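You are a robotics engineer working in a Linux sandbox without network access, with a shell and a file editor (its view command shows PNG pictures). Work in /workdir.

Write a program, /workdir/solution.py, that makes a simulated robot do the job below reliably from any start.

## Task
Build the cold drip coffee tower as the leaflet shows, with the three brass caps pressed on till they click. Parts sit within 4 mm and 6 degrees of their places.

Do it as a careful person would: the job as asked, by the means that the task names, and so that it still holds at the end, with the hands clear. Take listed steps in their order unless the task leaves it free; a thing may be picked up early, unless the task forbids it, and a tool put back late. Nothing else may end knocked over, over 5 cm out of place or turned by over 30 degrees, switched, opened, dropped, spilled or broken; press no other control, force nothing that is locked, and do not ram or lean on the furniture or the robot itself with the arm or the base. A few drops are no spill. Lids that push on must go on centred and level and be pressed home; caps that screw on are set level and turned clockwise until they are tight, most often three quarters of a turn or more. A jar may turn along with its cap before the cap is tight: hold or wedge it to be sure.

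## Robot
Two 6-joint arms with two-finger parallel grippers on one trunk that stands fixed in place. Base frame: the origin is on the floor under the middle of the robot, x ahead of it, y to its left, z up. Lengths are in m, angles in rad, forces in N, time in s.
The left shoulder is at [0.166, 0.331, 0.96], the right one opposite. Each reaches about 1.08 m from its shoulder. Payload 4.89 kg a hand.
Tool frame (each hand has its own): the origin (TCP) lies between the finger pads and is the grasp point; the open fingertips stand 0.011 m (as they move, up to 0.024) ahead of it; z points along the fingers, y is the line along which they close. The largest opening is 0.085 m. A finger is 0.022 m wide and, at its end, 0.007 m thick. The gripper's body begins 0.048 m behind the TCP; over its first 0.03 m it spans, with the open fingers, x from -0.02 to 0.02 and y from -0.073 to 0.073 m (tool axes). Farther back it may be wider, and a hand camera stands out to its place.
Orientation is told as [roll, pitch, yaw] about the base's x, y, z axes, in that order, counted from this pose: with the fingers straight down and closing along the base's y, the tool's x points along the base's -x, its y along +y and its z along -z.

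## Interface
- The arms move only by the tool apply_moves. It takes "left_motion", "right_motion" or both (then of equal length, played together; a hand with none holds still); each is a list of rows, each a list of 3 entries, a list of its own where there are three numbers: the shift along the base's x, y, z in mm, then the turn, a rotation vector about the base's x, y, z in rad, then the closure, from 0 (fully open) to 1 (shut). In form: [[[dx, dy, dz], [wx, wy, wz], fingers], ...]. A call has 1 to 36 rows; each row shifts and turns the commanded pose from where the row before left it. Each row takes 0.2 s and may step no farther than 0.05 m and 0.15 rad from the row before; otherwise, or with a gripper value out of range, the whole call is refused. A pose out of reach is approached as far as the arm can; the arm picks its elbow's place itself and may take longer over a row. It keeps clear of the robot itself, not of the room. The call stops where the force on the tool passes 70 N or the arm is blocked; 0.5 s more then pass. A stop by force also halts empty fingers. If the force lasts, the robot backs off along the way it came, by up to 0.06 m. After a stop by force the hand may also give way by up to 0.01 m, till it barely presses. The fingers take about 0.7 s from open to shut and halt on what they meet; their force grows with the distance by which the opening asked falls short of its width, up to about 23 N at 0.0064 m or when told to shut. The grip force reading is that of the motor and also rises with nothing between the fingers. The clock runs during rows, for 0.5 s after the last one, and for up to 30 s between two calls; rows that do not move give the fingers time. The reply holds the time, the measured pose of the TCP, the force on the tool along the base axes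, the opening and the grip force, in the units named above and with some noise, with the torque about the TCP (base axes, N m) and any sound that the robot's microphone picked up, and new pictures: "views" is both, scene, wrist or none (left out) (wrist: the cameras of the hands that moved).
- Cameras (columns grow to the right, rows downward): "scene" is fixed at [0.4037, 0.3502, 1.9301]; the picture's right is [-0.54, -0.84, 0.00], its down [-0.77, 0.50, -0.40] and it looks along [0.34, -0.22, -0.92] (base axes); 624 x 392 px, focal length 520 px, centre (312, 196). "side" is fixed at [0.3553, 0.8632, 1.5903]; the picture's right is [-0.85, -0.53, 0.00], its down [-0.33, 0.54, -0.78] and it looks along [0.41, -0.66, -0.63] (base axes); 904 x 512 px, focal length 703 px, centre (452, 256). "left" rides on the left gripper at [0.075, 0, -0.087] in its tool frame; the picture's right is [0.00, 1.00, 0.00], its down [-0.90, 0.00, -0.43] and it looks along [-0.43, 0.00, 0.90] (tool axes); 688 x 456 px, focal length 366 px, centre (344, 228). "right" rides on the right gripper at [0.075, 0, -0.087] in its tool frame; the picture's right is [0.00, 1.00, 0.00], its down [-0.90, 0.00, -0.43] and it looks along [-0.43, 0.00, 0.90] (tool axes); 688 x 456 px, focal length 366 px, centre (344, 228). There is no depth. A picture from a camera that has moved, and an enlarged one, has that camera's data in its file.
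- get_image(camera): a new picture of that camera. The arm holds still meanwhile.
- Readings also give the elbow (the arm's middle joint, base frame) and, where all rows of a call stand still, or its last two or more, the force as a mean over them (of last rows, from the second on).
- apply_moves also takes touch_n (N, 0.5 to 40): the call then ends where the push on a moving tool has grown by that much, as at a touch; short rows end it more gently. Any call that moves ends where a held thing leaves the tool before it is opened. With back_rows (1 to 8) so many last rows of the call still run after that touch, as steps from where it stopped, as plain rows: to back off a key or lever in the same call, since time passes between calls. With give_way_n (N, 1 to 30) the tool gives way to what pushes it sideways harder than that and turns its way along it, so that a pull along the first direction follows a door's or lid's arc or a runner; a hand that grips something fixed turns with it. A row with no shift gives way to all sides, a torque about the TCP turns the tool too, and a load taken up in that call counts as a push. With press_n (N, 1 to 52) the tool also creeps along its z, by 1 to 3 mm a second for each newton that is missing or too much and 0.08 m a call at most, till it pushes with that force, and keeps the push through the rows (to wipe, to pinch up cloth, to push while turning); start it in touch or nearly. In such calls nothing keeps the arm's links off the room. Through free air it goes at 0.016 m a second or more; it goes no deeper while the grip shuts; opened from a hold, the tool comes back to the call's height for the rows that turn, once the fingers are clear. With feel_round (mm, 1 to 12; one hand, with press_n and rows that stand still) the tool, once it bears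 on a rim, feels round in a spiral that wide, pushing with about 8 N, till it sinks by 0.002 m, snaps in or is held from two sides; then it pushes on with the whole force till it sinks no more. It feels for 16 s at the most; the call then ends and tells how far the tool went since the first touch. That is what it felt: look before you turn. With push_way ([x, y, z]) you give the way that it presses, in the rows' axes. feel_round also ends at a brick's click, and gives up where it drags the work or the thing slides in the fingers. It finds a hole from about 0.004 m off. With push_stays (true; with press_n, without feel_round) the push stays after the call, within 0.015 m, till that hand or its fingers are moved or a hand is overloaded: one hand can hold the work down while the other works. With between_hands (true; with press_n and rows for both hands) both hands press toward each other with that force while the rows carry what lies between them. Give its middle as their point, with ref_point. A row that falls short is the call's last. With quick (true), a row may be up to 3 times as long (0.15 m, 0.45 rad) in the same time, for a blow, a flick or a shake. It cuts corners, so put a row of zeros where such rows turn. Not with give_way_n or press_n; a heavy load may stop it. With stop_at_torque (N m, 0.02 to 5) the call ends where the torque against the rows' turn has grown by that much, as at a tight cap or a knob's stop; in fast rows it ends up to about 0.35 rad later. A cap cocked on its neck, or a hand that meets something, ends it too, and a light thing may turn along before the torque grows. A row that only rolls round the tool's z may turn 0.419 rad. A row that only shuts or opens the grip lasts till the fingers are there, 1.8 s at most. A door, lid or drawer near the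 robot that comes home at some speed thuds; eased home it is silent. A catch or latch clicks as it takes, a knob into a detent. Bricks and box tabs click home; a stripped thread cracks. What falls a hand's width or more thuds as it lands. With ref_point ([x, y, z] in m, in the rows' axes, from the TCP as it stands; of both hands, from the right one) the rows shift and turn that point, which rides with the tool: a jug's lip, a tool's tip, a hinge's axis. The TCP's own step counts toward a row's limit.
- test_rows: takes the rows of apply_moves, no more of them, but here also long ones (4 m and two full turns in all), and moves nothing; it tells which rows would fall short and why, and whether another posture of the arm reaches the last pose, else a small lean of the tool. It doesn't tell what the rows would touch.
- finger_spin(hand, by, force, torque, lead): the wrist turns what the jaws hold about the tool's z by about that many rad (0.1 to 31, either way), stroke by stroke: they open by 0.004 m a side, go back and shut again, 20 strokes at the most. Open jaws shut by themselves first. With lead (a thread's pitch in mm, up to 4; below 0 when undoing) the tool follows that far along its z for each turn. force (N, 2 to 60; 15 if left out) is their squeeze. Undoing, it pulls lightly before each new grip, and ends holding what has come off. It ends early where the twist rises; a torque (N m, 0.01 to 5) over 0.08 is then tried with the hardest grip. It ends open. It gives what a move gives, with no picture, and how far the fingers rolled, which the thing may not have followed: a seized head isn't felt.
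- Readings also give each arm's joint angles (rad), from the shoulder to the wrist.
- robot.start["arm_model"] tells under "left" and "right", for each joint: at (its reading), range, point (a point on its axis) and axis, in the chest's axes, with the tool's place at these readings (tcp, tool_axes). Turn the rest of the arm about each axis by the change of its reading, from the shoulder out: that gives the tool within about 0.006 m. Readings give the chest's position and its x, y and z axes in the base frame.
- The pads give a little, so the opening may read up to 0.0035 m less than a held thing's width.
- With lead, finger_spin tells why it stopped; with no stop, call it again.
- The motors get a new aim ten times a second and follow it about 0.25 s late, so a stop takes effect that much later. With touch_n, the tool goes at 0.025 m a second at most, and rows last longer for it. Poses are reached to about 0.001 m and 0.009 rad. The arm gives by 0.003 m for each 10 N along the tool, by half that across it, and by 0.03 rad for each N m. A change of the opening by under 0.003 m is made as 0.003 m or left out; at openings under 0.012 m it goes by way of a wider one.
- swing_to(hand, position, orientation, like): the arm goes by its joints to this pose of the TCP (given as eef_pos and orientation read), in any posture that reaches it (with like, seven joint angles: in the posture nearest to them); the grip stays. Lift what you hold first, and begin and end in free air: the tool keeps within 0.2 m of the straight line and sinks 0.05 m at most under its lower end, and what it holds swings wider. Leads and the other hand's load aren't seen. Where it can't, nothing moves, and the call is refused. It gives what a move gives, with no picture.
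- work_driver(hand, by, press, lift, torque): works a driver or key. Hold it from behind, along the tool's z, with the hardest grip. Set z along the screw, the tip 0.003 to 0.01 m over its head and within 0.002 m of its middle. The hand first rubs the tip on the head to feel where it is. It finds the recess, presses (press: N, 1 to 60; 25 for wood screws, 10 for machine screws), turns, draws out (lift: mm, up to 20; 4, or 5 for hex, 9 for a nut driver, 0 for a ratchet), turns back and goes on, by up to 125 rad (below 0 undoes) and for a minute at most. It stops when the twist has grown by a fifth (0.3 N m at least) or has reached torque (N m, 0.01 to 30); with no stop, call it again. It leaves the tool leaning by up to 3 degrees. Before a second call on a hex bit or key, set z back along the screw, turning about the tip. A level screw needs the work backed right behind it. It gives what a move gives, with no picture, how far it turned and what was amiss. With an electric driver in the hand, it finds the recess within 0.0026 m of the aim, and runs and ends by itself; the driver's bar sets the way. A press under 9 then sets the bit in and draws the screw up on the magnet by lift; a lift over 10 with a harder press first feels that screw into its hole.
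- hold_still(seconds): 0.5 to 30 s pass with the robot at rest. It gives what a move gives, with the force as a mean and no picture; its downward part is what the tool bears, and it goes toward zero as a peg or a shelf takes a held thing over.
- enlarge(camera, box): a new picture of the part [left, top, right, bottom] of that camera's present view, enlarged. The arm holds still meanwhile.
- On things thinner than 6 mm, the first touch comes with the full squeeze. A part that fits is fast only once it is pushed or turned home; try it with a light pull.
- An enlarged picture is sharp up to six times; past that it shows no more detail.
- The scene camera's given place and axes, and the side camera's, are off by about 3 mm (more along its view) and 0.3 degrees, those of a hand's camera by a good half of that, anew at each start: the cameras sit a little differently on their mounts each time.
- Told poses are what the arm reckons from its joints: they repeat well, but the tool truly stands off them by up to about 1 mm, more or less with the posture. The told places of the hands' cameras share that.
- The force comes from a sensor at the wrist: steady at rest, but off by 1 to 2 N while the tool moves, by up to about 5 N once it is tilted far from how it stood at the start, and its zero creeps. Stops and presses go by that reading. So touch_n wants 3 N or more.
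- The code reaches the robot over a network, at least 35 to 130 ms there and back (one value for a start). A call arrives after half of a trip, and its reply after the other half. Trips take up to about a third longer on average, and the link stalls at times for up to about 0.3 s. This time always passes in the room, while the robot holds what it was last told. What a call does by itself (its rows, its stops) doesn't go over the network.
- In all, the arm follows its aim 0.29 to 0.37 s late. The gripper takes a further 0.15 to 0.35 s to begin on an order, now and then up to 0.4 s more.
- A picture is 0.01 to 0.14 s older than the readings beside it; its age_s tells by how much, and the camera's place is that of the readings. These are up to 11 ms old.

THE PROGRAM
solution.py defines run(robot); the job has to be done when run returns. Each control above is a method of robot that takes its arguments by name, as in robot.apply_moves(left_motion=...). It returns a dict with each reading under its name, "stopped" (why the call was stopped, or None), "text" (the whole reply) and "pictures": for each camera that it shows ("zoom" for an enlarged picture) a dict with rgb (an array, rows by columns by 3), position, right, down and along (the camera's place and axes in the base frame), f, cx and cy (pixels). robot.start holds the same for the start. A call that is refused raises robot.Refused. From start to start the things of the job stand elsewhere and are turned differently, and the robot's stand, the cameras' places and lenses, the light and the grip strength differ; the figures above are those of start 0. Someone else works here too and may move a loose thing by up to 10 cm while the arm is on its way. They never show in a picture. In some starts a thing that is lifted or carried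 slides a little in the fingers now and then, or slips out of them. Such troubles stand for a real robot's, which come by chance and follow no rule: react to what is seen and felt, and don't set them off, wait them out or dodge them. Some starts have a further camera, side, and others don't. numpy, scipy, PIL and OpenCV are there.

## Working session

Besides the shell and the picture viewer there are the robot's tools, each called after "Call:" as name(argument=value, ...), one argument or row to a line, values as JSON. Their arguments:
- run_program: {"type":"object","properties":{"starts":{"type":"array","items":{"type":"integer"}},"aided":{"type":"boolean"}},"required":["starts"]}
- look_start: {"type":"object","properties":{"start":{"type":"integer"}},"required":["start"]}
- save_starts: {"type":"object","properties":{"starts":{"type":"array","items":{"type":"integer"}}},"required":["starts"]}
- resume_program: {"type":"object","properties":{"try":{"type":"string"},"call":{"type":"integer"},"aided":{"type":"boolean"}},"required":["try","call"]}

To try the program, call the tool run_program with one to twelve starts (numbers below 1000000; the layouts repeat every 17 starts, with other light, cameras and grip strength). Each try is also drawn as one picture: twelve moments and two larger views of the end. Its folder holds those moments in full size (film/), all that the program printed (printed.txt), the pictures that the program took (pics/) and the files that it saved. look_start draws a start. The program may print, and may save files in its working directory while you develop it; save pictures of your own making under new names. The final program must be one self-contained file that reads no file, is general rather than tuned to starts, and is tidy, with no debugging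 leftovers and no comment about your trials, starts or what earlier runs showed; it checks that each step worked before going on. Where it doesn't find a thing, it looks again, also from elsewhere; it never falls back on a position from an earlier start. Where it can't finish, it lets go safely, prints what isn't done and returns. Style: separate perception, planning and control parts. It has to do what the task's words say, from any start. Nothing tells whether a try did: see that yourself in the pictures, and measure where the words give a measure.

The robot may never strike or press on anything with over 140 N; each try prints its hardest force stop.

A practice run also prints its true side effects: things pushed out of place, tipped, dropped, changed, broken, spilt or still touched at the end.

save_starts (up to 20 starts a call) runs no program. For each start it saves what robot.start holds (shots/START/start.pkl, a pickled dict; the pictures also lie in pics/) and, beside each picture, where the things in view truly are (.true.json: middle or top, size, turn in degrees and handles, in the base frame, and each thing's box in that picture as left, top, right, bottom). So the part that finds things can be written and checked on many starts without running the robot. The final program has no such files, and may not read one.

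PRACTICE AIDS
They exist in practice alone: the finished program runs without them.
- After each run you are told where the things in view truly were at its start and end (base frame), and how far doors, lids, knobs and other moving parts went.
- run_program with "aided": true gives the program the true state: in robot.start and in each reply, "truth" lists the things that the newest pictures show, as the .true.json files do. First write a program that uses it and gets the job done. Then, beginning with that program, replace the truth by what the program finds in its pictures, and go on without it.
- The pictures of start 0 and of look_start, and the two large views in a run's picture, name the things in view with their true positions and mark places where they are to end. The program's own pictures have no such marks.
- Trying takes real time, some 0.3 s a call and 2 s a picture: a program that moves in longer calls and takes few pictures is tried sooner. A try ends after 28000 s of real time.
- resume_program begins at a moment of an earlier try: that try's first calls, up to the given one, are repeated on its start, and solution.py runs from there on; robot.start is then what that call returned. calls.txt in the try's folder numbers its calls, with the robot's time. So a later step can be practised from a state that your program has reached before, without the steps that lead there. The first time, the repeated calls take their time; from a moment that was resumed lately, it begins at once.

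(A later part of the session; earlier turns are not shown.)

Call:
run_program(
  starts=[49,50,51,52,53,54,55,56,57,58,59,60],
)

```text
start 49: the program ran to its end; ended at 1071 s after 409 calls; force stops 0; side effects: none; picture: runs/028_start49/film.png
truly, at the start (base frame, m): tower base middle [0.924, 0.055, 0.757], turned -1.0 degrees; long post middle [0.775, 0.49, 0.831], turned -90.0 degrees; short post middle [0.775, 0.43, 0.816], turned -90.0 degrees; long post middle [0.835, 0.49, 0.831], turned -90.0 degrees; short post middle [0.835, 0.43, 0.816], turned -90.0 degrees; long post middle [0.895, 0.49, 0.831], turned -90.0 degrees; short post middle [0.895, 0.43, 0.816], turned -90.0 degrees; tower plate middle [0.75, 0.27, 0.771], turned -90.0 degrees; tower plate middle [0.96, 0.27, 0.771], turned 90.0 degrees; carafe middle [0.728, 0.101, 0.781], turned -91.0 degrees; drip funnel middle [0.95, -0.35, 0.808], turned -90.0 degrees; coffee chamber middle [0.95, -0.265, 0.801], turned -90.0 degrees; filter sieve middle [0.79, -0.178, 0.771], turned 179.0 degrees; drip spreader middle [0.669, -0.101, 0.752], turned 155.0 degrees; water globe middle [0.95, -0.165, 0.833], turned -90.0 degrees; globe stopper middle [0.75, -0.266, 0.749], turned 42.0 degrees
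truly, at the end (base frame, m): tower base middle [0.924, 0.055, 0.757], turned -1.0 degrees; long post middle [0.993, -0.013, 0.841], turned -115.0 degrees; short post middle [0.992, -0.013, 0.973], turned -130.0 degrees; long post middle [0.925, 0.128, 0.841], turned -70.0 degrees; short post middle [0.925, 0.128, 0.973], turned -116.0 degrees; long post middle [0.852, -0.01, 0.841], turned -80.0 degrees; short post middle [0.851, -0.011, 0.973], turned -126.0 degrees; tower plate middle [0.924, 0.054, 0.901], turned -1.0 degrees; tower plate middle [0.923, 0.054, 1.018], turned -2.0 degrees; carafe middle [0.924, 0.055, 0.801], turned -90.0 degrees; drip funnel middle [0.925, 0.055, 0.836], turned 5.0 degrees; coffee chamber middle [0.924, 0.055, 0.902], turned -94.0 degrees; filter sieve middle [0.924, 0.054, 0.923], turned -165.0 degrees; drip spreader middle [0.925, 0.054, 0.959], turned 170.0 degrees; water globe middle [0.923, 0.056, 1.051], turned 120.0 degrees; globe stopper middle [0.923, 0.056, 1.113], turned 53.0 degrees
Setback: the globe isn't in its place
built 19 t=1071

start 50: the program ran to its end; ended at 1128 s after 415 calls; force stops 0; side effects: none; picture: runs/028_start50/film.png
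truly, at the start (base frame, m): tower base middle [0.86, 0.095, 0.757], turned -101.0 degrees; long post middle [0.775, 0.54, 0.831], turned -90.0 degrees; short post middle [0.775, 0.48, 0.816], turned -90.0 degrees; long post middle [0.835, 0.54, 0.831], turned -90.0 degrees; short post middle [0.835, 0.48, 0.816], turned -90.0 degrees; long post middle [0.895, 0.54, 0.831], turned -90.0 degrees; short post middle [0.895, 0.48, 0.816], turned -90.0 degrees; tower plate middle [0.75, 0.32, 0.771], turned -90.0 degrees; tower plate middle [0.96, 0.32, 0.771], turned 90.0 degrees; carafe middle [0.648, -0.169, 0.781], turned -179.0 degrees; drip funnel middle [0.95, -0.3, 0.808], turned -90.0 degrees; coffee chamber middle [0.816, -0.283, 0.78], turned -2.0 degrees; filter sieve middle [0.67, -0.029, 0.771], turned 130.0 degrees; drip spreader middle [0.878, -0.399, 0.752], turned -22.0 degrees; water globe middle [0.95, -0.115, 0.833], turned -90.0 degrees; globe stopper middle [1.071, -0.302, 0.749], turned 10.0 degrees
truly, at the end (base frame, m): tower base middle [0.86, 0.095, 0.757], turned -101.0 degrees; long post middle [0.932, 0.081, 0.841], turned -118.0 degrees; short post middle [0.932, 0.081, 0.973], turned -120.0 degrees; long post middle [0.81, 0.177, 0.841], turned -68.0 degrees; short post middle [0.81, 0.177, 0.973], turned -115.0 degrees; long post middle [0.782, 0.039, 0.841], turned -78.0 degrees; short post middle [0.782, 0.039, 0.973], turned -124.0 degrees; tower plate middle [0.86, 0.095, 0.901], turned -102.0 degrees; tower plate middle [0.86, 0.095, 1.018], turned -101.0 degrees; carafe middle [0.861, 0.095, 0.801], turned -159.0 degrees; drip funnel middle [0.861, 0.094, 0.836], turned -40.0 degrees; coffee chamber middle [0.86, 0.095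, 0.902], turned 23.0 degrees; filter sieve middle [0.861, 0.095, 0.923], turned 148.0 degrees; drip spreader middle [0.861, 0.094, 0.959], turned 9.0 degrees; water globe middle [0.861, 0.095, 1.051], turned 122.0 degrees; globe stopper middle [0.861, 0.095, 1.113], turned -171.0 degrees
Setback: the globe isn't in its place
built 19 t=1128

start 51: the program ran to its end; ended at 3444 s after 799 calls; force stops 0; side effects: none; picture: runs/028_start51/film.png
truly, at the start (base frame, m): tower base middle [0.841, 0.058, 0.757], turned -89.0 degrees; long post middle [0.775, 0.49, 0.831], turned -90.0 degrees; short post middle [0.775, 0.43, 0.816], turned -90.0 degrees; long post middle [0.835, 0.49, 0.831], turned -90.0 degrees; short post middle [0.835, 0.43, 0.816], turned -90.0 degrees; long post middle [0.895, 0.49, 0.831], turned -90.0 degrees; short post middle [0.895, 0.43, 0.816], turned -90.0 degrees; tower plate middle [0.75, 0.27, 0.771], turned -90.0 degrees; tower plate middle [0.96, 0.27, 0.771], turned 90.0 degrees; carafe middle [0.671, -0.061, 0.781], turned 166.0 degrees; drip funnel middle [0.95, -0.35, 0.808], turned -90.0 degrees; coffee chamber middle [0.783, -0.164, 0.78], turned -28.0 degrees; filter sieve middle [0.869, -0.29, 0.771], turned -26.0 degrees; drip spreader middle [0.8, -0.412, 0.752], turned 67.0 degrees; water globe middle [0.95, -0.165, 0.833], turned -90.0 degrees; globe stopper middle [0.643, -0.325, 0.749], turned -101.0 degrees
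truly, at the end (base frame, m): tower base middle [0.841, 0.058, 0.757], turned -89.0 degrees; long post middle [0.915, 0.059, 0.841], turned -121.0 degrees; short post middle [0.905, 0.06, 0.987], turned -119.0 degrees; long post middle [0.777, -0.013, 0.841], turned -80.0 degrees; short post middle [0.771, -0.013, 0.974], turned -121.0 degrees; long post middle [0.774, 0.127, 0.841], turned -69.0 degrees; short post middle [0.768, 0.126, 0.974], turned -113.0 degrees; tower plate middle [0.842, 0.057, 0.901], turned -89.0 degrees; tower plate middle [0.829, 0.059, 1.025], turned -89.0 degrees; carafe middle [0.843, 0.058, 0.801], turned -179.0 degrees; drip funnel middle [0.843, 0.059, 0.836], turned -36.0 degrees; coffee chamber middle [0.843, 0.057, 0.902], turned -12.0 degrees; filter sieve middle [0.843, 0.058, 0.923], turned -1.0 degrees; drip spreader middle [0.843, 0.058, 0.96], turned 107.0 degrees; water globe middle [0.95, -0.165, 0.833], turned -90.0 degrees; globe stopper middle [0.643, -0.325, 0.749], turned -101.0 degrees
Setback: the cap isn't in its place
Setback: the short post isn't in its place
Setback: the short post isn't where it was
Setback: the short post isn't where it was
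Setback: no way to get at the short post
Setback: the short post isn't where it was
Setback: no way to get at the short post
Setback: no way to get at the short post
Setback: no way to get at the short post
Setback: the short post isn't where it was
Setback: no way to get at the short post
Setback: the short post isn't where it was
Setback: no way to get at the short post
Setback: the short post isn't where it was
Setback: the short post isn't where it was
Setback: no way to get at the short post
Setback: the short post isn't where it was
Setback: the short post isn't where it was
Setback: the short post isn't where it was
Setback: the short post isn't where it was
Giving up: too many setbacks.  Not done: short post 0, cap 0, globe, stopper, needle.
built 14 t=3444

start 52: the program ran to its end; ended at 1003 s after 394 calls; force stops 0; side effects: none; picture: runs/028_start52/film.png
truly, at the start (base frame, m): tower base middle [0.841, 0.142, 0.757], turned -86.0 degrees; long post middle [0.775, 0.59, 0.831], turned -90.0 degrees; short post middle [0.775, 0.53, 0.816], turned -90.0 degrees; long post middle [0.835, 0.59, 0.831], turned -90.0 degrees; short post middle [0.835, 0.53, 0.816], turned -90.0 degrees; long post middle [0.895, 0.59, 0.831], turned -90.0 degrees; short post middle [0.895, 0.53, 0.816], turned -90.0 degrees; tower plate middle [0.75, 0.37, 0.771], turned -90.0 degrees; tower plate middle [0.96, 0.37, 0.771], turned 90.0 degrees; carafe middle [0.676, 0.117, 0.781], turned -4.0 degrees; drip funnel middle [0.95, -0.25, 0.808], turned -90.0 degrees; coffee chamber middle [0.753, -0.265, 0.78], turned -148.0 degrees; filter sieve middle [1.052, -0.258, 0.771], turned 86.0 degrees; drip spreader middle [0.824, -0.377,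 0.752], turned -79.0 degrees; water globe middle [0.95, -0.065, 0.833], turned -90.0 degrees; globe stopper middle [0.763, -0.09, 0.749], turned -21.0 degrees
truly, at the end (base frame, m): tower base middle [0.841, 0.142, 0.757], turned -86.0 degrees; long post middle [0.913, 0.147, 0.841], turned -130.0 degrees; short post middle [0.913, 0.147, 0.973], turned -114.0 degrees; long post middle [0.78, 0.067, 0.841], turned -75.0 degrees; short post middle [0.78, 0.067, 0.973], turned -120.0 degrees; long post middle [0.77, 0.207, 0.841], turned -65.0 degrees; short post middle [0.77, 0.207, 0.973], turned -110.0 degrees; tower plate middle [0.841, 0.142, 0.901], turned -86.0 degrees; tower plate middle [0.84, 0.141, 1.018], turned -86.0 degrees; carafe middle [0.842, 0.142, 0.801], turned -5.0 degrees; drip funnel middle [0.843, 0.141, 0.836], turned -30.0 degrees; coffee chamber middle [0.842, 0.143, 0.902], turned -119.0 degrees; filter sieve middle [0.842, 0.143, 0.923], turned 116.0 degrees; drip spreader middle [0.842, 0.144, 0.959], turned -49.0 degrees; water globe middle [0.841, 0.142, 1.051], turned 137.0 degrees; globe stopper middle [0.841, 0.142, 1.113], turned 0.0 degrees
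Setback: the globe isn't in its place
built 19 t=1003

start 53: the program ran to its end; ended at 918 s after 365 calls; force stops 0; side effects: none; picture: runs/028_start53/film.png
truly, at the start (base frame, m): tower base middle [0.812, 0.005, 0.757], turned -175.0 degrees; long post middle [0.775, 0.44, 0.831], turned -90.0 degrees; short post middle [0.775, 0.38, 0.816], turned -90.0 degrees; long post middle [0.835, 0.44, 0.831], turned -90.0 degrees; short post middle [0.835, 0.38, 0.816], turned -90.0 degrees; long post middle [0.895, 0.44, 0.831], turned -90.0 degrees; short post middle [0.895, 0.38, 0.816], turned -90.0 degrees; tower plate middle [0.75, 0.22, 0.771], turned -90.0 degrees; tower plate middle [0.96, 0.22, 0.771], turned 90.0 degrees; carafe middle [0.716, -0.236, 0.781], turned -109.0 degrees; drip funnel middle [0.95, -0.4, 0.808], turned -90.0 degrees; coffee chamber middle [0.849, -0.23, 0.78], turned -97.0 degrees; filter sieve middle [0.818, -0.488, 0.771], turned 169.0 degrees; drip spreader middle [0.85, -0.399, 0.752], turned 71.0 degrees; water globe middle [0.95, -0.215, 0.833], turned -90.0 degrees; globe stopper middle [0.695, -0.479, 0.749], turned 76.0 degrees
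truly, at the end (base frame, m): tower base middle [0.812, 0.005, 0.757], turned -175.0 degrees; long post middle [0.876, 0.077, 0.841], turned -90.0 degrees; short post middle [0.876, 0.077, 0.973], turned -119.0 degrees; long post middle [0.818, -0.068, 0.841], turned -60.0 degrees; short post middle [0.818, -0.068, 0.973], turned -115.0 degrees; long post middle [0.736, 0.065, 0.841], turned -80.0 degrees; short post middle [0.737, 0.064, 0.973], turned -110.0 degrees; tower plate middle [0.812, 0.005, 0.901], turned -175.0 degrees; tower plate middle [0.812, 0.005, 1.018], turned -175.0 degrees; carafe middle [0.813, 0.005, 0.801], turned -89.0 degrees; drip funnel middle [0.813, 0.004, 0.836], turned -40.0 degrees; coffee chamber middle [0.813, 0.005, 0.902], turned -77.0 degrees; filter sieve middle [0.814, 0.005, 0.923], turned -156.0 degrees; drip spreader middle [0.814, 0.005, 0.959], turned 106.0 degrees; water globe middle [0.813, 0.004, 1.051], turned -71.0 degrees; globe stopper middle [0.814, 0.005, 1.113], turned 111.0 degrees
built 19 t=918

start 54: the program ran to its end; ended at 974 s after 384 calls; force stops 0; side effects: none; picture: runs/028_start54/film.png
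truly, at the start (base frame, m): tower base middle [0.853, 0.08, 0.757], turned -90.0 degrees; long post middle [0.775, 0.54, 0.831], turned -90.0 degrees; short post middle [0.775, 0.48, 0.816], turned -90.0 degrees; long post middle [0.835, 0.54, 0.831], turned -90.0 degrees; short post middle [0.835, 0.48, 0.816], turned -90.0 degrees; long post middle [0.895, 0.54, 0.831], turned -90.0 degrees; short post middle [0.895, 0.48, 0.816], turned -90.0 degrees; tower plate middle [0.75, 0.32, 0.771], turned -90.0 degrees; tower plate middle [0.96, 0.32, 0.771], turned 90.0 degrees; carafe middle [0.675, 0.089, 0.781], turned 117.0 degrees; drip funnel middle [0.95, -0.3, 0.808], turned -90.0 degrees; coffee chamber middle [0.813, -0.408, 0.78], turned 86.0 degrees; filter sieve middle [0.714, -0.11, 0.771], turned -178.0 degrees; drip spreader middle [0.714, -0.41, 0.752], turned 60.0 degrees; water globe middle [0.95, -0.115, 0.833], turned -90.0 degrees; globe stopper middle [0.683, -0.321, 0.749], turned -81.0 degrees
truly, at the end (base frame, m): tower base middle [0.852, 0.08, 0.757], turned -90.0 degrees; long post middle [0.925, 0.08, 0.841], turned -121.0 degrees; short post middle [0.925, 0.08, 0.973], turned -121.0 degrees; long post middle [0.787, 0.15, 0.841], turned -69.0 degrees; short post middle [0.787, 0.15, 0.973], turned -115.0 degrees; long post middle [0.786, 0.01, 0.841], turned -80.0 degrees; short post middle [0.786, 0.01, 0.973], turned -122.0 degrees; tower plate middle [0.853, 0.079, 0.901], turned -90.0 degrees; tower plate middle [0.853, 0.08, 1.018], turned -90.0 degrees; carafe middle [0.853, 0.08, 0.801], turned 118.0 degrees; drip funnel middle [0.853, 0.079, 0.836], turned -35.0 degrees; coffee chamber middle [0.854, 0.08, 0.902],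 turned 127.0 degrees; filter sieve middle [0.855, 0.08, 0.923], turned -164.0 degrees; drip spreader middle [0.855, 0.08, 0.959], turned 100.0 degrees; water globe middle [0.853, 0.08, 1.051], turned -75.0 degrees; globe stopper middle [0.853, 0.08, 1.113], turned -51.0 degrees
Setback: the plate isn't where it was
built 19 t=974

start 55: the program ran to its end; ended at 885 s after 349 calls; force stops 0; side effects: none; picture: runs/028_start55/film.png
truly, at the start (base frame, m): tower base middle [0.886, 0.042, 0.757], turned 7.0 degrees; long post middle [0.775, 0.49, 0.831], turned -90.0 degrees; short post middle [0.775, 0.43, 0.816], turned -90.0 degrees; long post middle [0.835, 0.49, 0.831], turned -90.0 degrees; short post middle [0.835, 0.43, 0.816], turned -90.0 degrees; long post middle [0.895, 0.49, 0.831], turned -90.0 degrees; short post middle [0.895, 0.43, 0.816], turned -90.0 degrees; tower plate middle [0.75, 0.27, 0.771], turned -90.0 degrees; tower plate middle [0.96, 0.27, 0.771], turned 90.0 degrees; carafe middle [0.707, -0.193, 0.781], turned -23.0 degrees; drip funnel middle [0.95, -0.35, 0.808], turned -90.0 degrees; coffee chamber middle [0.95, -0.265, 0.801], turned -90.0 degrees; filter sieve middle [1.028, -0.441, 0.771], turned 91.0 degrees; drip spreader middle [0.835, -0.422, 0.752], turned 51.0 degrees; water globe middle [0.95, -0.165, 0.833], turned -90.0 degrees; globe stopper middle [0.81, -0.268, 0.749], turned -27.0 degrees
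truly, at the end (base frame, m): tower base middle [0.886, 0.042, 0.757], turned 7.0 degrees; long post middle [0.964, -0.016, 0.841], turned -111.0 degrees; short post middle [0.963, -0.016, 0.973], turned -124.0 degrees; long post middle [0.878, 0.114, 0.841], turned -71.0 degrees; short post middle [0.878, 0.114, 0.973], turned -114.0 degrees; long post middle [0.825, -0.032, 0.841], turned -79.0 degrees; short post middle [0.825, -0.032, 0.973], turned -125.0 degrees; tower plate middle [0.886, 0.042, 0.901], turned 7.0 degrees; tower plate middle [0.886, 0.041, 1.018], turned 7.0 degrees; carafe middle [0.888, 0.041, 0.801], turned -7.0 degrees; drip funnel middle [0.888, 0.04, 0.836], turned -9.0 degrees; coffee chamber middle [0.886, 0.043, 0.902], turned -101.0 degrees; filter sieve middle [0.888, 0.043, 0.923], turned 108.0 degrees; drip spreader middle [0.889, 0.043, 0.959], turned 87.0 degrees; water globe middle [0.886, 0.042, 1.051], turned -60.0 degrees; globe stopper middle [0.885, 0.042, 1.113], turned -7.0 degrees
built 19 t=885

start 56: the program ran to its end; ended at 1032 s after 392 calls; force stops 0; side effects: none; picture: runs/028_start56/film.png
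truly, at the start (base frame, m): tower base middle [0.88, 0.05, 0.757], turned -82.0 degrees; long post middle [0.775, 0.49, 0.831], turned -90.0 degrees; short post middle [0.775, 0.43, 0.816], turned -90.0 degrees; long post middle [0.835, 0.49, 0.831], turned -90.0 degrees; short post middle [0.835, 0.43, 0.816], turned -90.0 degrees; long post middle [0.895, 0.49, 0.831], turned -90.0 degrees; short post middle [0.895, 0.43, 0.816], turned -90.0 degrees; tower plate middle [0.75, 0.27, 0.771], turned -90.0 degrees; tower plate middle [0.96, 0.27, 0.771], turned 90.0 degrees; carafe middle [0.833, -0.134, 0.781], turned 49.0 degrees; drip funnel middle [0.95, -0.35, 0.808], turned -90.0 degrees; coffee chamber middle [0.95, -0.265, 0.801], turned -90.0 degrees; filter sieve middle [0.828, -0.258, 0.771], turned -88.0 degrees; drip spreader middle [1.024, -0.397, 0.752], turned 41.0 degrees; water globe middle [0.95, -0.165, 0.833], turned -90.0 degrees; globe stopper middle [0.684, -0.248, 0.749], turned -7.0 degrees
truly, at the end (base frame, m): tower base middle [0.88, 0.05, 0.757], turned -82.0 degrees; long post middle [0.952, 0.061, 0.841], turned -119.0 degrees; short post middle [0.951, 0.061, 0.973], turned -120.0 degrees; long post middle [0.825, -0.029, 0.841], turned -80.0 degrees; short post middle [0.824, -0.028, 0.973], turned -125.0 degrees; long post middle [0.805, 0.11, 0.841], turned -74.0 degrees; short post middle [0.805, 0.11, 0.973], turned -119.0 degrees; tower plate middle [0.879, 0.05, 0.901], turned -82.0 degrees; tower plate middle [0.879, 0.049, 1.018], turned -82.0 degrees; carafe middle [0.881, 0.049, 0.801], turned 63.0 degrees; drip funnel middle [0.881, 0.048, 0.836], turned -10.0 degrees; coffee chamber middle [0.88, 0.049, 0.902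], turned -100.0 degrees; filter sieve middle [0.882, 0.05, 0.923], turned -67.0 degrees; drip spreader middle [0.882, 0.049, 0.959], turned 86.0 degrees; water globe middle [0.879, 0.049, 1.051], turned -60.0 degrees; globe stopper middle [0.88, 0.049, 1.113], turned 23.0 degrees
Setback: the cap isn't between the fingers
built 19 t=1032

start 57: the program ran to its end; ended at 994 s after 377 calls; force stops 0; side effects: none; picture: runs/028_start57/film.png
truly, at the start (base frame, m): tower base middle [0.849, -0.039, 0.757], turned -83.0 degrees; long post middle [0.775, 0.44, 0.831], turned -90.0 degrees; short post middle [0.775, 0.38, 0.816], turned -90.0 degrees; long post middle [0.835, 0.44, 0.831], turned -90.0 degrees; short post middle [0.835, 0.38, 0.816], turned -90.0 degrees; long post middle [0.895, 0.44, 0.831], turned -90.0 degrees; short post middle [0.895, 0.38, 0.816], turned -90.0 degrees; tower plate middle [0.75, 0.22, 0.771], turned -90.0 degrees; tower plate middle [0.96, 0.22, 0.771], turned 90.0 degrees; carafe middle [0.858, -0.518, 0.781], turned 77.0 degrees; drip funnel middle [0.95, -0.4, 0.808], turned -90.0 degrees; coffee chamber middle [0.85, -0.402, 0.78], turned 24.0 degrees; filter sieve middle [0.752, -0.277, 0.771], turned -79.0 degrees; drip spreader middle [0.652, -0.226, 0.752], turned -166.0 degrees; water globe middle [0.95, -0.215, 0.833], turned -90.0 degrees; globe stopper middle [0.722, -0.386, 0.749], turned -155.0 degrees
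truly, at the end (base frame, m): tower base middle [0.849, -0.039, 0.757], turned -83.0 degrees; long post middle [0.921, -0.031, 0.841], turned -125.0 degrees; short post middle [0.921, -0.031, 0.973], turned -125.0 degrees; long post middle [0.792, -0.117, 0.841], turned -91.0 degrees; short post middle [0.792, -0.117, 0.973], turned -120.0 degrees; long post middle [0.775, 0.022, 0.841], turned -80.0 degrees; short post middle [0.775, 0.022, 0.973], turned -110.0 degrees; tower plate middle [0.849, -0.039, 0.901], turned -83.0 degrees; tower plate middle [0.849, -0.04, 1.018], turned -83.0 degrees; carafe middle [0.85, -0.039, 0.801], turned 107.0 degrees; drip funnel middle [0.85, -0.039, 0.836], turned -45.0 degrees; coffee chamber middle [0.85, -0.039, 0.902], turned 51.0 degrees; filter sieve middle [0.849, -0.039, 0.923], turned -73.0 degrees; drip spreader middle [0.848, -0.039, 0.959], turned -158.0 degrees; water globe middle [0.85, -0.04, 1.051], turned -75.0 degrees; globe stopper middle [0.85, -0.039, 1.113], turned -124.0 degrees
built 19 t=994

start 58: the program ran to its end; ended at 941 s after 365 calls; force stops 0; side effects: none; picture: runs/028_start58/film.png
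truly, at the start (base frame, m): tower base middle [0.873, -0.066, 0.757], turned -75.0 degrees; long post middle [0.775, 0.39, 0.831], turned -90.0 degrees; short post middle [0.775, 0.33, 0.816], turned -90.0 degrees; long post middle [0.835, 0.39, 0.831], turned -90.0 degrees; short post middle [0.835, 0.33, 0.816], turned -90.0 degrees; long post middle [0.895, 0.39, 0.831], turned -90.0 degrees; short post middle [0.895, 0.33, 0.816], turned -90.0 degrees; tower plate middle [0.75, 0.17, 0.771], turned -90.0 degrees; tower plate middle [0.96, 0.17, 0.771], turned 90.0 degrees; carafe middle [0.839, -0.285, 0.781], turned -114.0 degrees; drip funnel middle [0.95, -0.45, 0.808], turned -90.0 degrees; coffee chamber middle [1.071, -0.444, 0.78], turned 18.0 degrees; filter sieve middle [0.831, -0.475, 0.771], turned 170.0 degrees; drip spreader middle [0.837, -0.569, 0.752], turned 35.0 degrees; water globe middle [0.95, -0.265, 0.833], turned -90.0 degrees; globe stopper middle [0.633, -0.365, 0.749], turned -141.0 degrees
truly, at the end (base frame, m): tower base middle [0.873, -0.066, 0.757], turned -75.0 degrees; long post middle [0.944, -0.047, 0.841], turned -135.0 degrees; short post middle [0.944, -0.047, 0.973], turned -110.0 degrees; long post middle [0.828, -0.151, 0.841], turned -90.0 degrees; short post middle [0.828, -0.151, 0.973], turned -120.0 degrees; long post middle [0.792, -0.016, 0.841], turned -80.0 degrees; short post middle [0.791, -0.016, 0.973], turned -110.0 degrees; tower plate middle [0.873, -0.066, 0.901], turned -75.0 degrees; tower plate middle [0.874, -0.066, 1.018], turned -75.0 degrees; carafe middle [0.874, -0.066, 0.801], turned -99.0 degrees; drip funnel middle [0.874, -0.066, 0.836], turned -45.0 degrees; coffee chamber middle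 [0.874, -0.066, 0.902], turned 48.0 degrees; filter sieve middle [0.874, -0.065, 0.923], turned -159.0 degrees; drip spreader middle [0.874, -0.065, 0.959], turned 65.0 degrees; water globe middle [0.873, -0.066, 1.051], turned -75.0 degrees; globe stopper middle [0.874, -0.067, 1.113], turned -106.0 degrees
built 19 t=941

start 59: the program ran to its end; ended at 950 s after 373 calls; force stops 0; side effects: none; picture: runs/028_start59/film.png
truly, at the start (base frame, m): tower base middle [0.858, 0.055, 0.757], turned -97.0 degrees; long post middle [0.775, 0.49, 0.831], turned -90.0 degrees; short post middle [0.775, 0.43, 0.816], turned -90.0 degrees; long post middle [0.835, 0.49, 0.831], turned -90.0 degrees; short post middle [0.835, 0.43, 0.816], turned -90.0 degrees; long post middle [0.895, 0.49, 0.831], turned -90.0 degrees; short post middle [0.895, 0.43, 0.816], turned -90.0 degrees; tower plate middle [0.75, 0.27, 0.771], turned -90.0 degrees; tower plate middle [0.96, 0.27, 0.771], turned 90.0 degrees; carafe middle [0.806, -0.237, 0.781], turned -65.0 degrees; drip funnel middle [0.95, -0.35, 0.808], turned -90.0 degrees; coffee chamber middle [0.95, -0.265, 0.801], turned -90.0 degrees; filter sieve middle [0.931, -0.478, 0.771], turned -131.0 degrees; drip spreader middle [0.682, -0.307, 0.752], turned 56.0 degrees; water globe middle [0.95, -0.165, 0.833], turned -90.0 degrees; globe stopper middle [0.827, -0.364, 0.749], turned 142.0 degrees
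truly, at the end (base frame, m): tower base middle [0.858, 0.055, 0.757], turned -97.0 degrees; long post middle [0.931, 0.047, 0.841], turned -120.0 degrees; short post middle [0.931, 0.046, 0.973], turned -116.0 degrees; long post middle [0.801, 0.132, 0.841], turned -67.0 degrees; short post middle [0.801, 0.133, 0.973], turned -115.0 degrees; long post middle [0.785, -0.007, 0.841], turned -80.0 degrees; short post middle [0.785, -0.007, 0.973], turned -125.0 degrees; tower plate middle [0.858, 0.054, 0.901], turned -97.0 degrees; tower plate middle [0.858, 0.056, 1.018], turned -97.0 degrees; carafe middle [0.859, 0.055, 0.801], turned -45.0 degrees; drip funnel middle [0.859, 0.054, 0.836], turned -35.0 degrees; coffee chamber middle [0.859, 0.054, 0.902], turned -96.0 degrees; filter sieve middle [0.859, 0.055, 0.923], turned 175.0 degrees; drip spreader middle [0.859, 0.055, 0.959], turned 85.0 degrees; water globe middle [0.858, 0.057, 1.051], turned -73.0 degrees; globe stopper middle [0.858, 0.056, 1.113], turned 172.0 degrees
Not sure to be done: cap 2 wasn't heard to click.
built 19 t=950

start 60: the program ran to its end; ended at 948 s after 365 calls; force stops 0; side effects: none; picture: runs/028_start60/film.png
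truly, at the start (base frame, m): tower base middle [0.886, 0.029, 0.757], turned -155.0 degrees; long post middle [0.775, 0.49, 0.831], turned -90.0 degrees; short post middle [0.775, 0.43, 0.816], turned -90.0 degrees; long post middle [0.835, 0.49, 0.831], turned -90.0 degrees; short post middle [0.835, 0.43, 0.816], turned -90.0 degrees; long post middle [0.895, 0.49, 0.831], turned -90.0 degrees; short post middle [0.895, 0.43, 0.816], turned -90.0 degrees; tower plate middle [0.75, 0.27, 0.771], turned -90.0 degrees; tower plate middle [0.96, 0.27, 0.771], turned 90.0 degrees; carafe middle [0.67, 0.036, 0.781], turned 99.0 degrees; drip funnel middle [0.95, -0.35, 0.808], turned -90.0 degrees; coffee chamber middle [1.098, -0.43, 0.78], turned 31.0 degrees; filter sieve middle [0.809, -0.39, 0.771], turned -45.0 degrees; drip spreader middle [0.747, -0.163, 0.752], turned 124.0 degrees; water globe middle [0.95, -0.165, 0.833], turned -90.0 degrees; globe stopper middle [0.71, -0.322, 0.749], turned 151.0 degrees
truly, at the end (base frame, m): tower base middle [0.886, 0.029, 0.757], turned -155.0 degrees; long post middle [0.922, 0.119, 0.841], turned -99.0 degrees; short post middle [0.922, 0.119, 0.973], turned -115.0 degrees; long post middle [0.917, -0.037, 0.841], turned -122.0 degrees; short post middle [0.917, -0.037, 0.973], turned -126.0 degrees; long post middle [0.795, 0.059, 0.841], turned -72.0 degrees; short post middle [0.795, 0.059, 0.973], turned -120.0 degrees; tower plate middle [0.886, 0.029, 0.901], turned -155.0 degrees; tower plate middle [0.887, 0.028, 1.018], turned -155.0 degrees; carafe middle [0.887, 0.029, 0.801], turned 99.0 degrees; drip funnel middle [0.887, 0.029, 0.836], turned -40.0 degrees; coffee chamber middle [0.886,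 0.028, 0.902], turned 36.0 degrees; drip spreader middle [0.886, 0.028, 0.959], turned 138.0 degrees; water globe middle [0.887, 0.029, 1.051], turned -65.0 degrees; globe stopper middle [0.886, 0.029, 1.113], turned -180.0 degrees; drip rod middle [0.886, 0.029, 1.081], turned -70.0 degrees
built 19 t=948
```

```bash
cd /workdir; wc -l src/*; ls runs | tail -14; cat runs/028_start51/printed.txt | tail -30; wc -l runs/028_start51/log.txt
```

```text
   103 src/a_geometry.py
   384 src/b_shapes.py
   137 src/c_robot_model.py
   294 src/d_perception.py
   355 src/e_finding.py
   346 src/e_hunting.py
   514 src/f_planning.py
   170 src/g_control.py
   494 src/h_job.py
  2797 total
027_start47
027_start48
028_start49
028_start50
028_start51
028_start52
028_start53
028_start54
028_start55
028_start56
028_start57
028_start58
028_start59
028_start60
Setback: the cap isn't in its place
Setback: the short post isn't in its place
Setback: the short post isn't where it was
Setback: the short post isn't where it was
Setback: no way to get at the short post
Setback: the short post isn't where it was
Setback: no way to get at the short post
Setback: no way to get at the short post
Setback: no way to get at the short post
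Setback: the short post isn't where it was
Setback: no way to get at the short post
Setback: the short post isn't where it was
Setback: no way to get at the short post
Setback: the short post isn't where it was
Setback: the short post isn't where it was
Setback: no way to get at the short post
Setback: the short post isn't where it was
Setback: the short post isn't where it was
Setback: the short post isn't where it was
Setback: the short post isn't where it was
Giving up: too many setbacks.  Not done: short post 0, cap 0, globe, stopper, needle.
built 14 t=3444
758 runs/028_start51/log.txt
```

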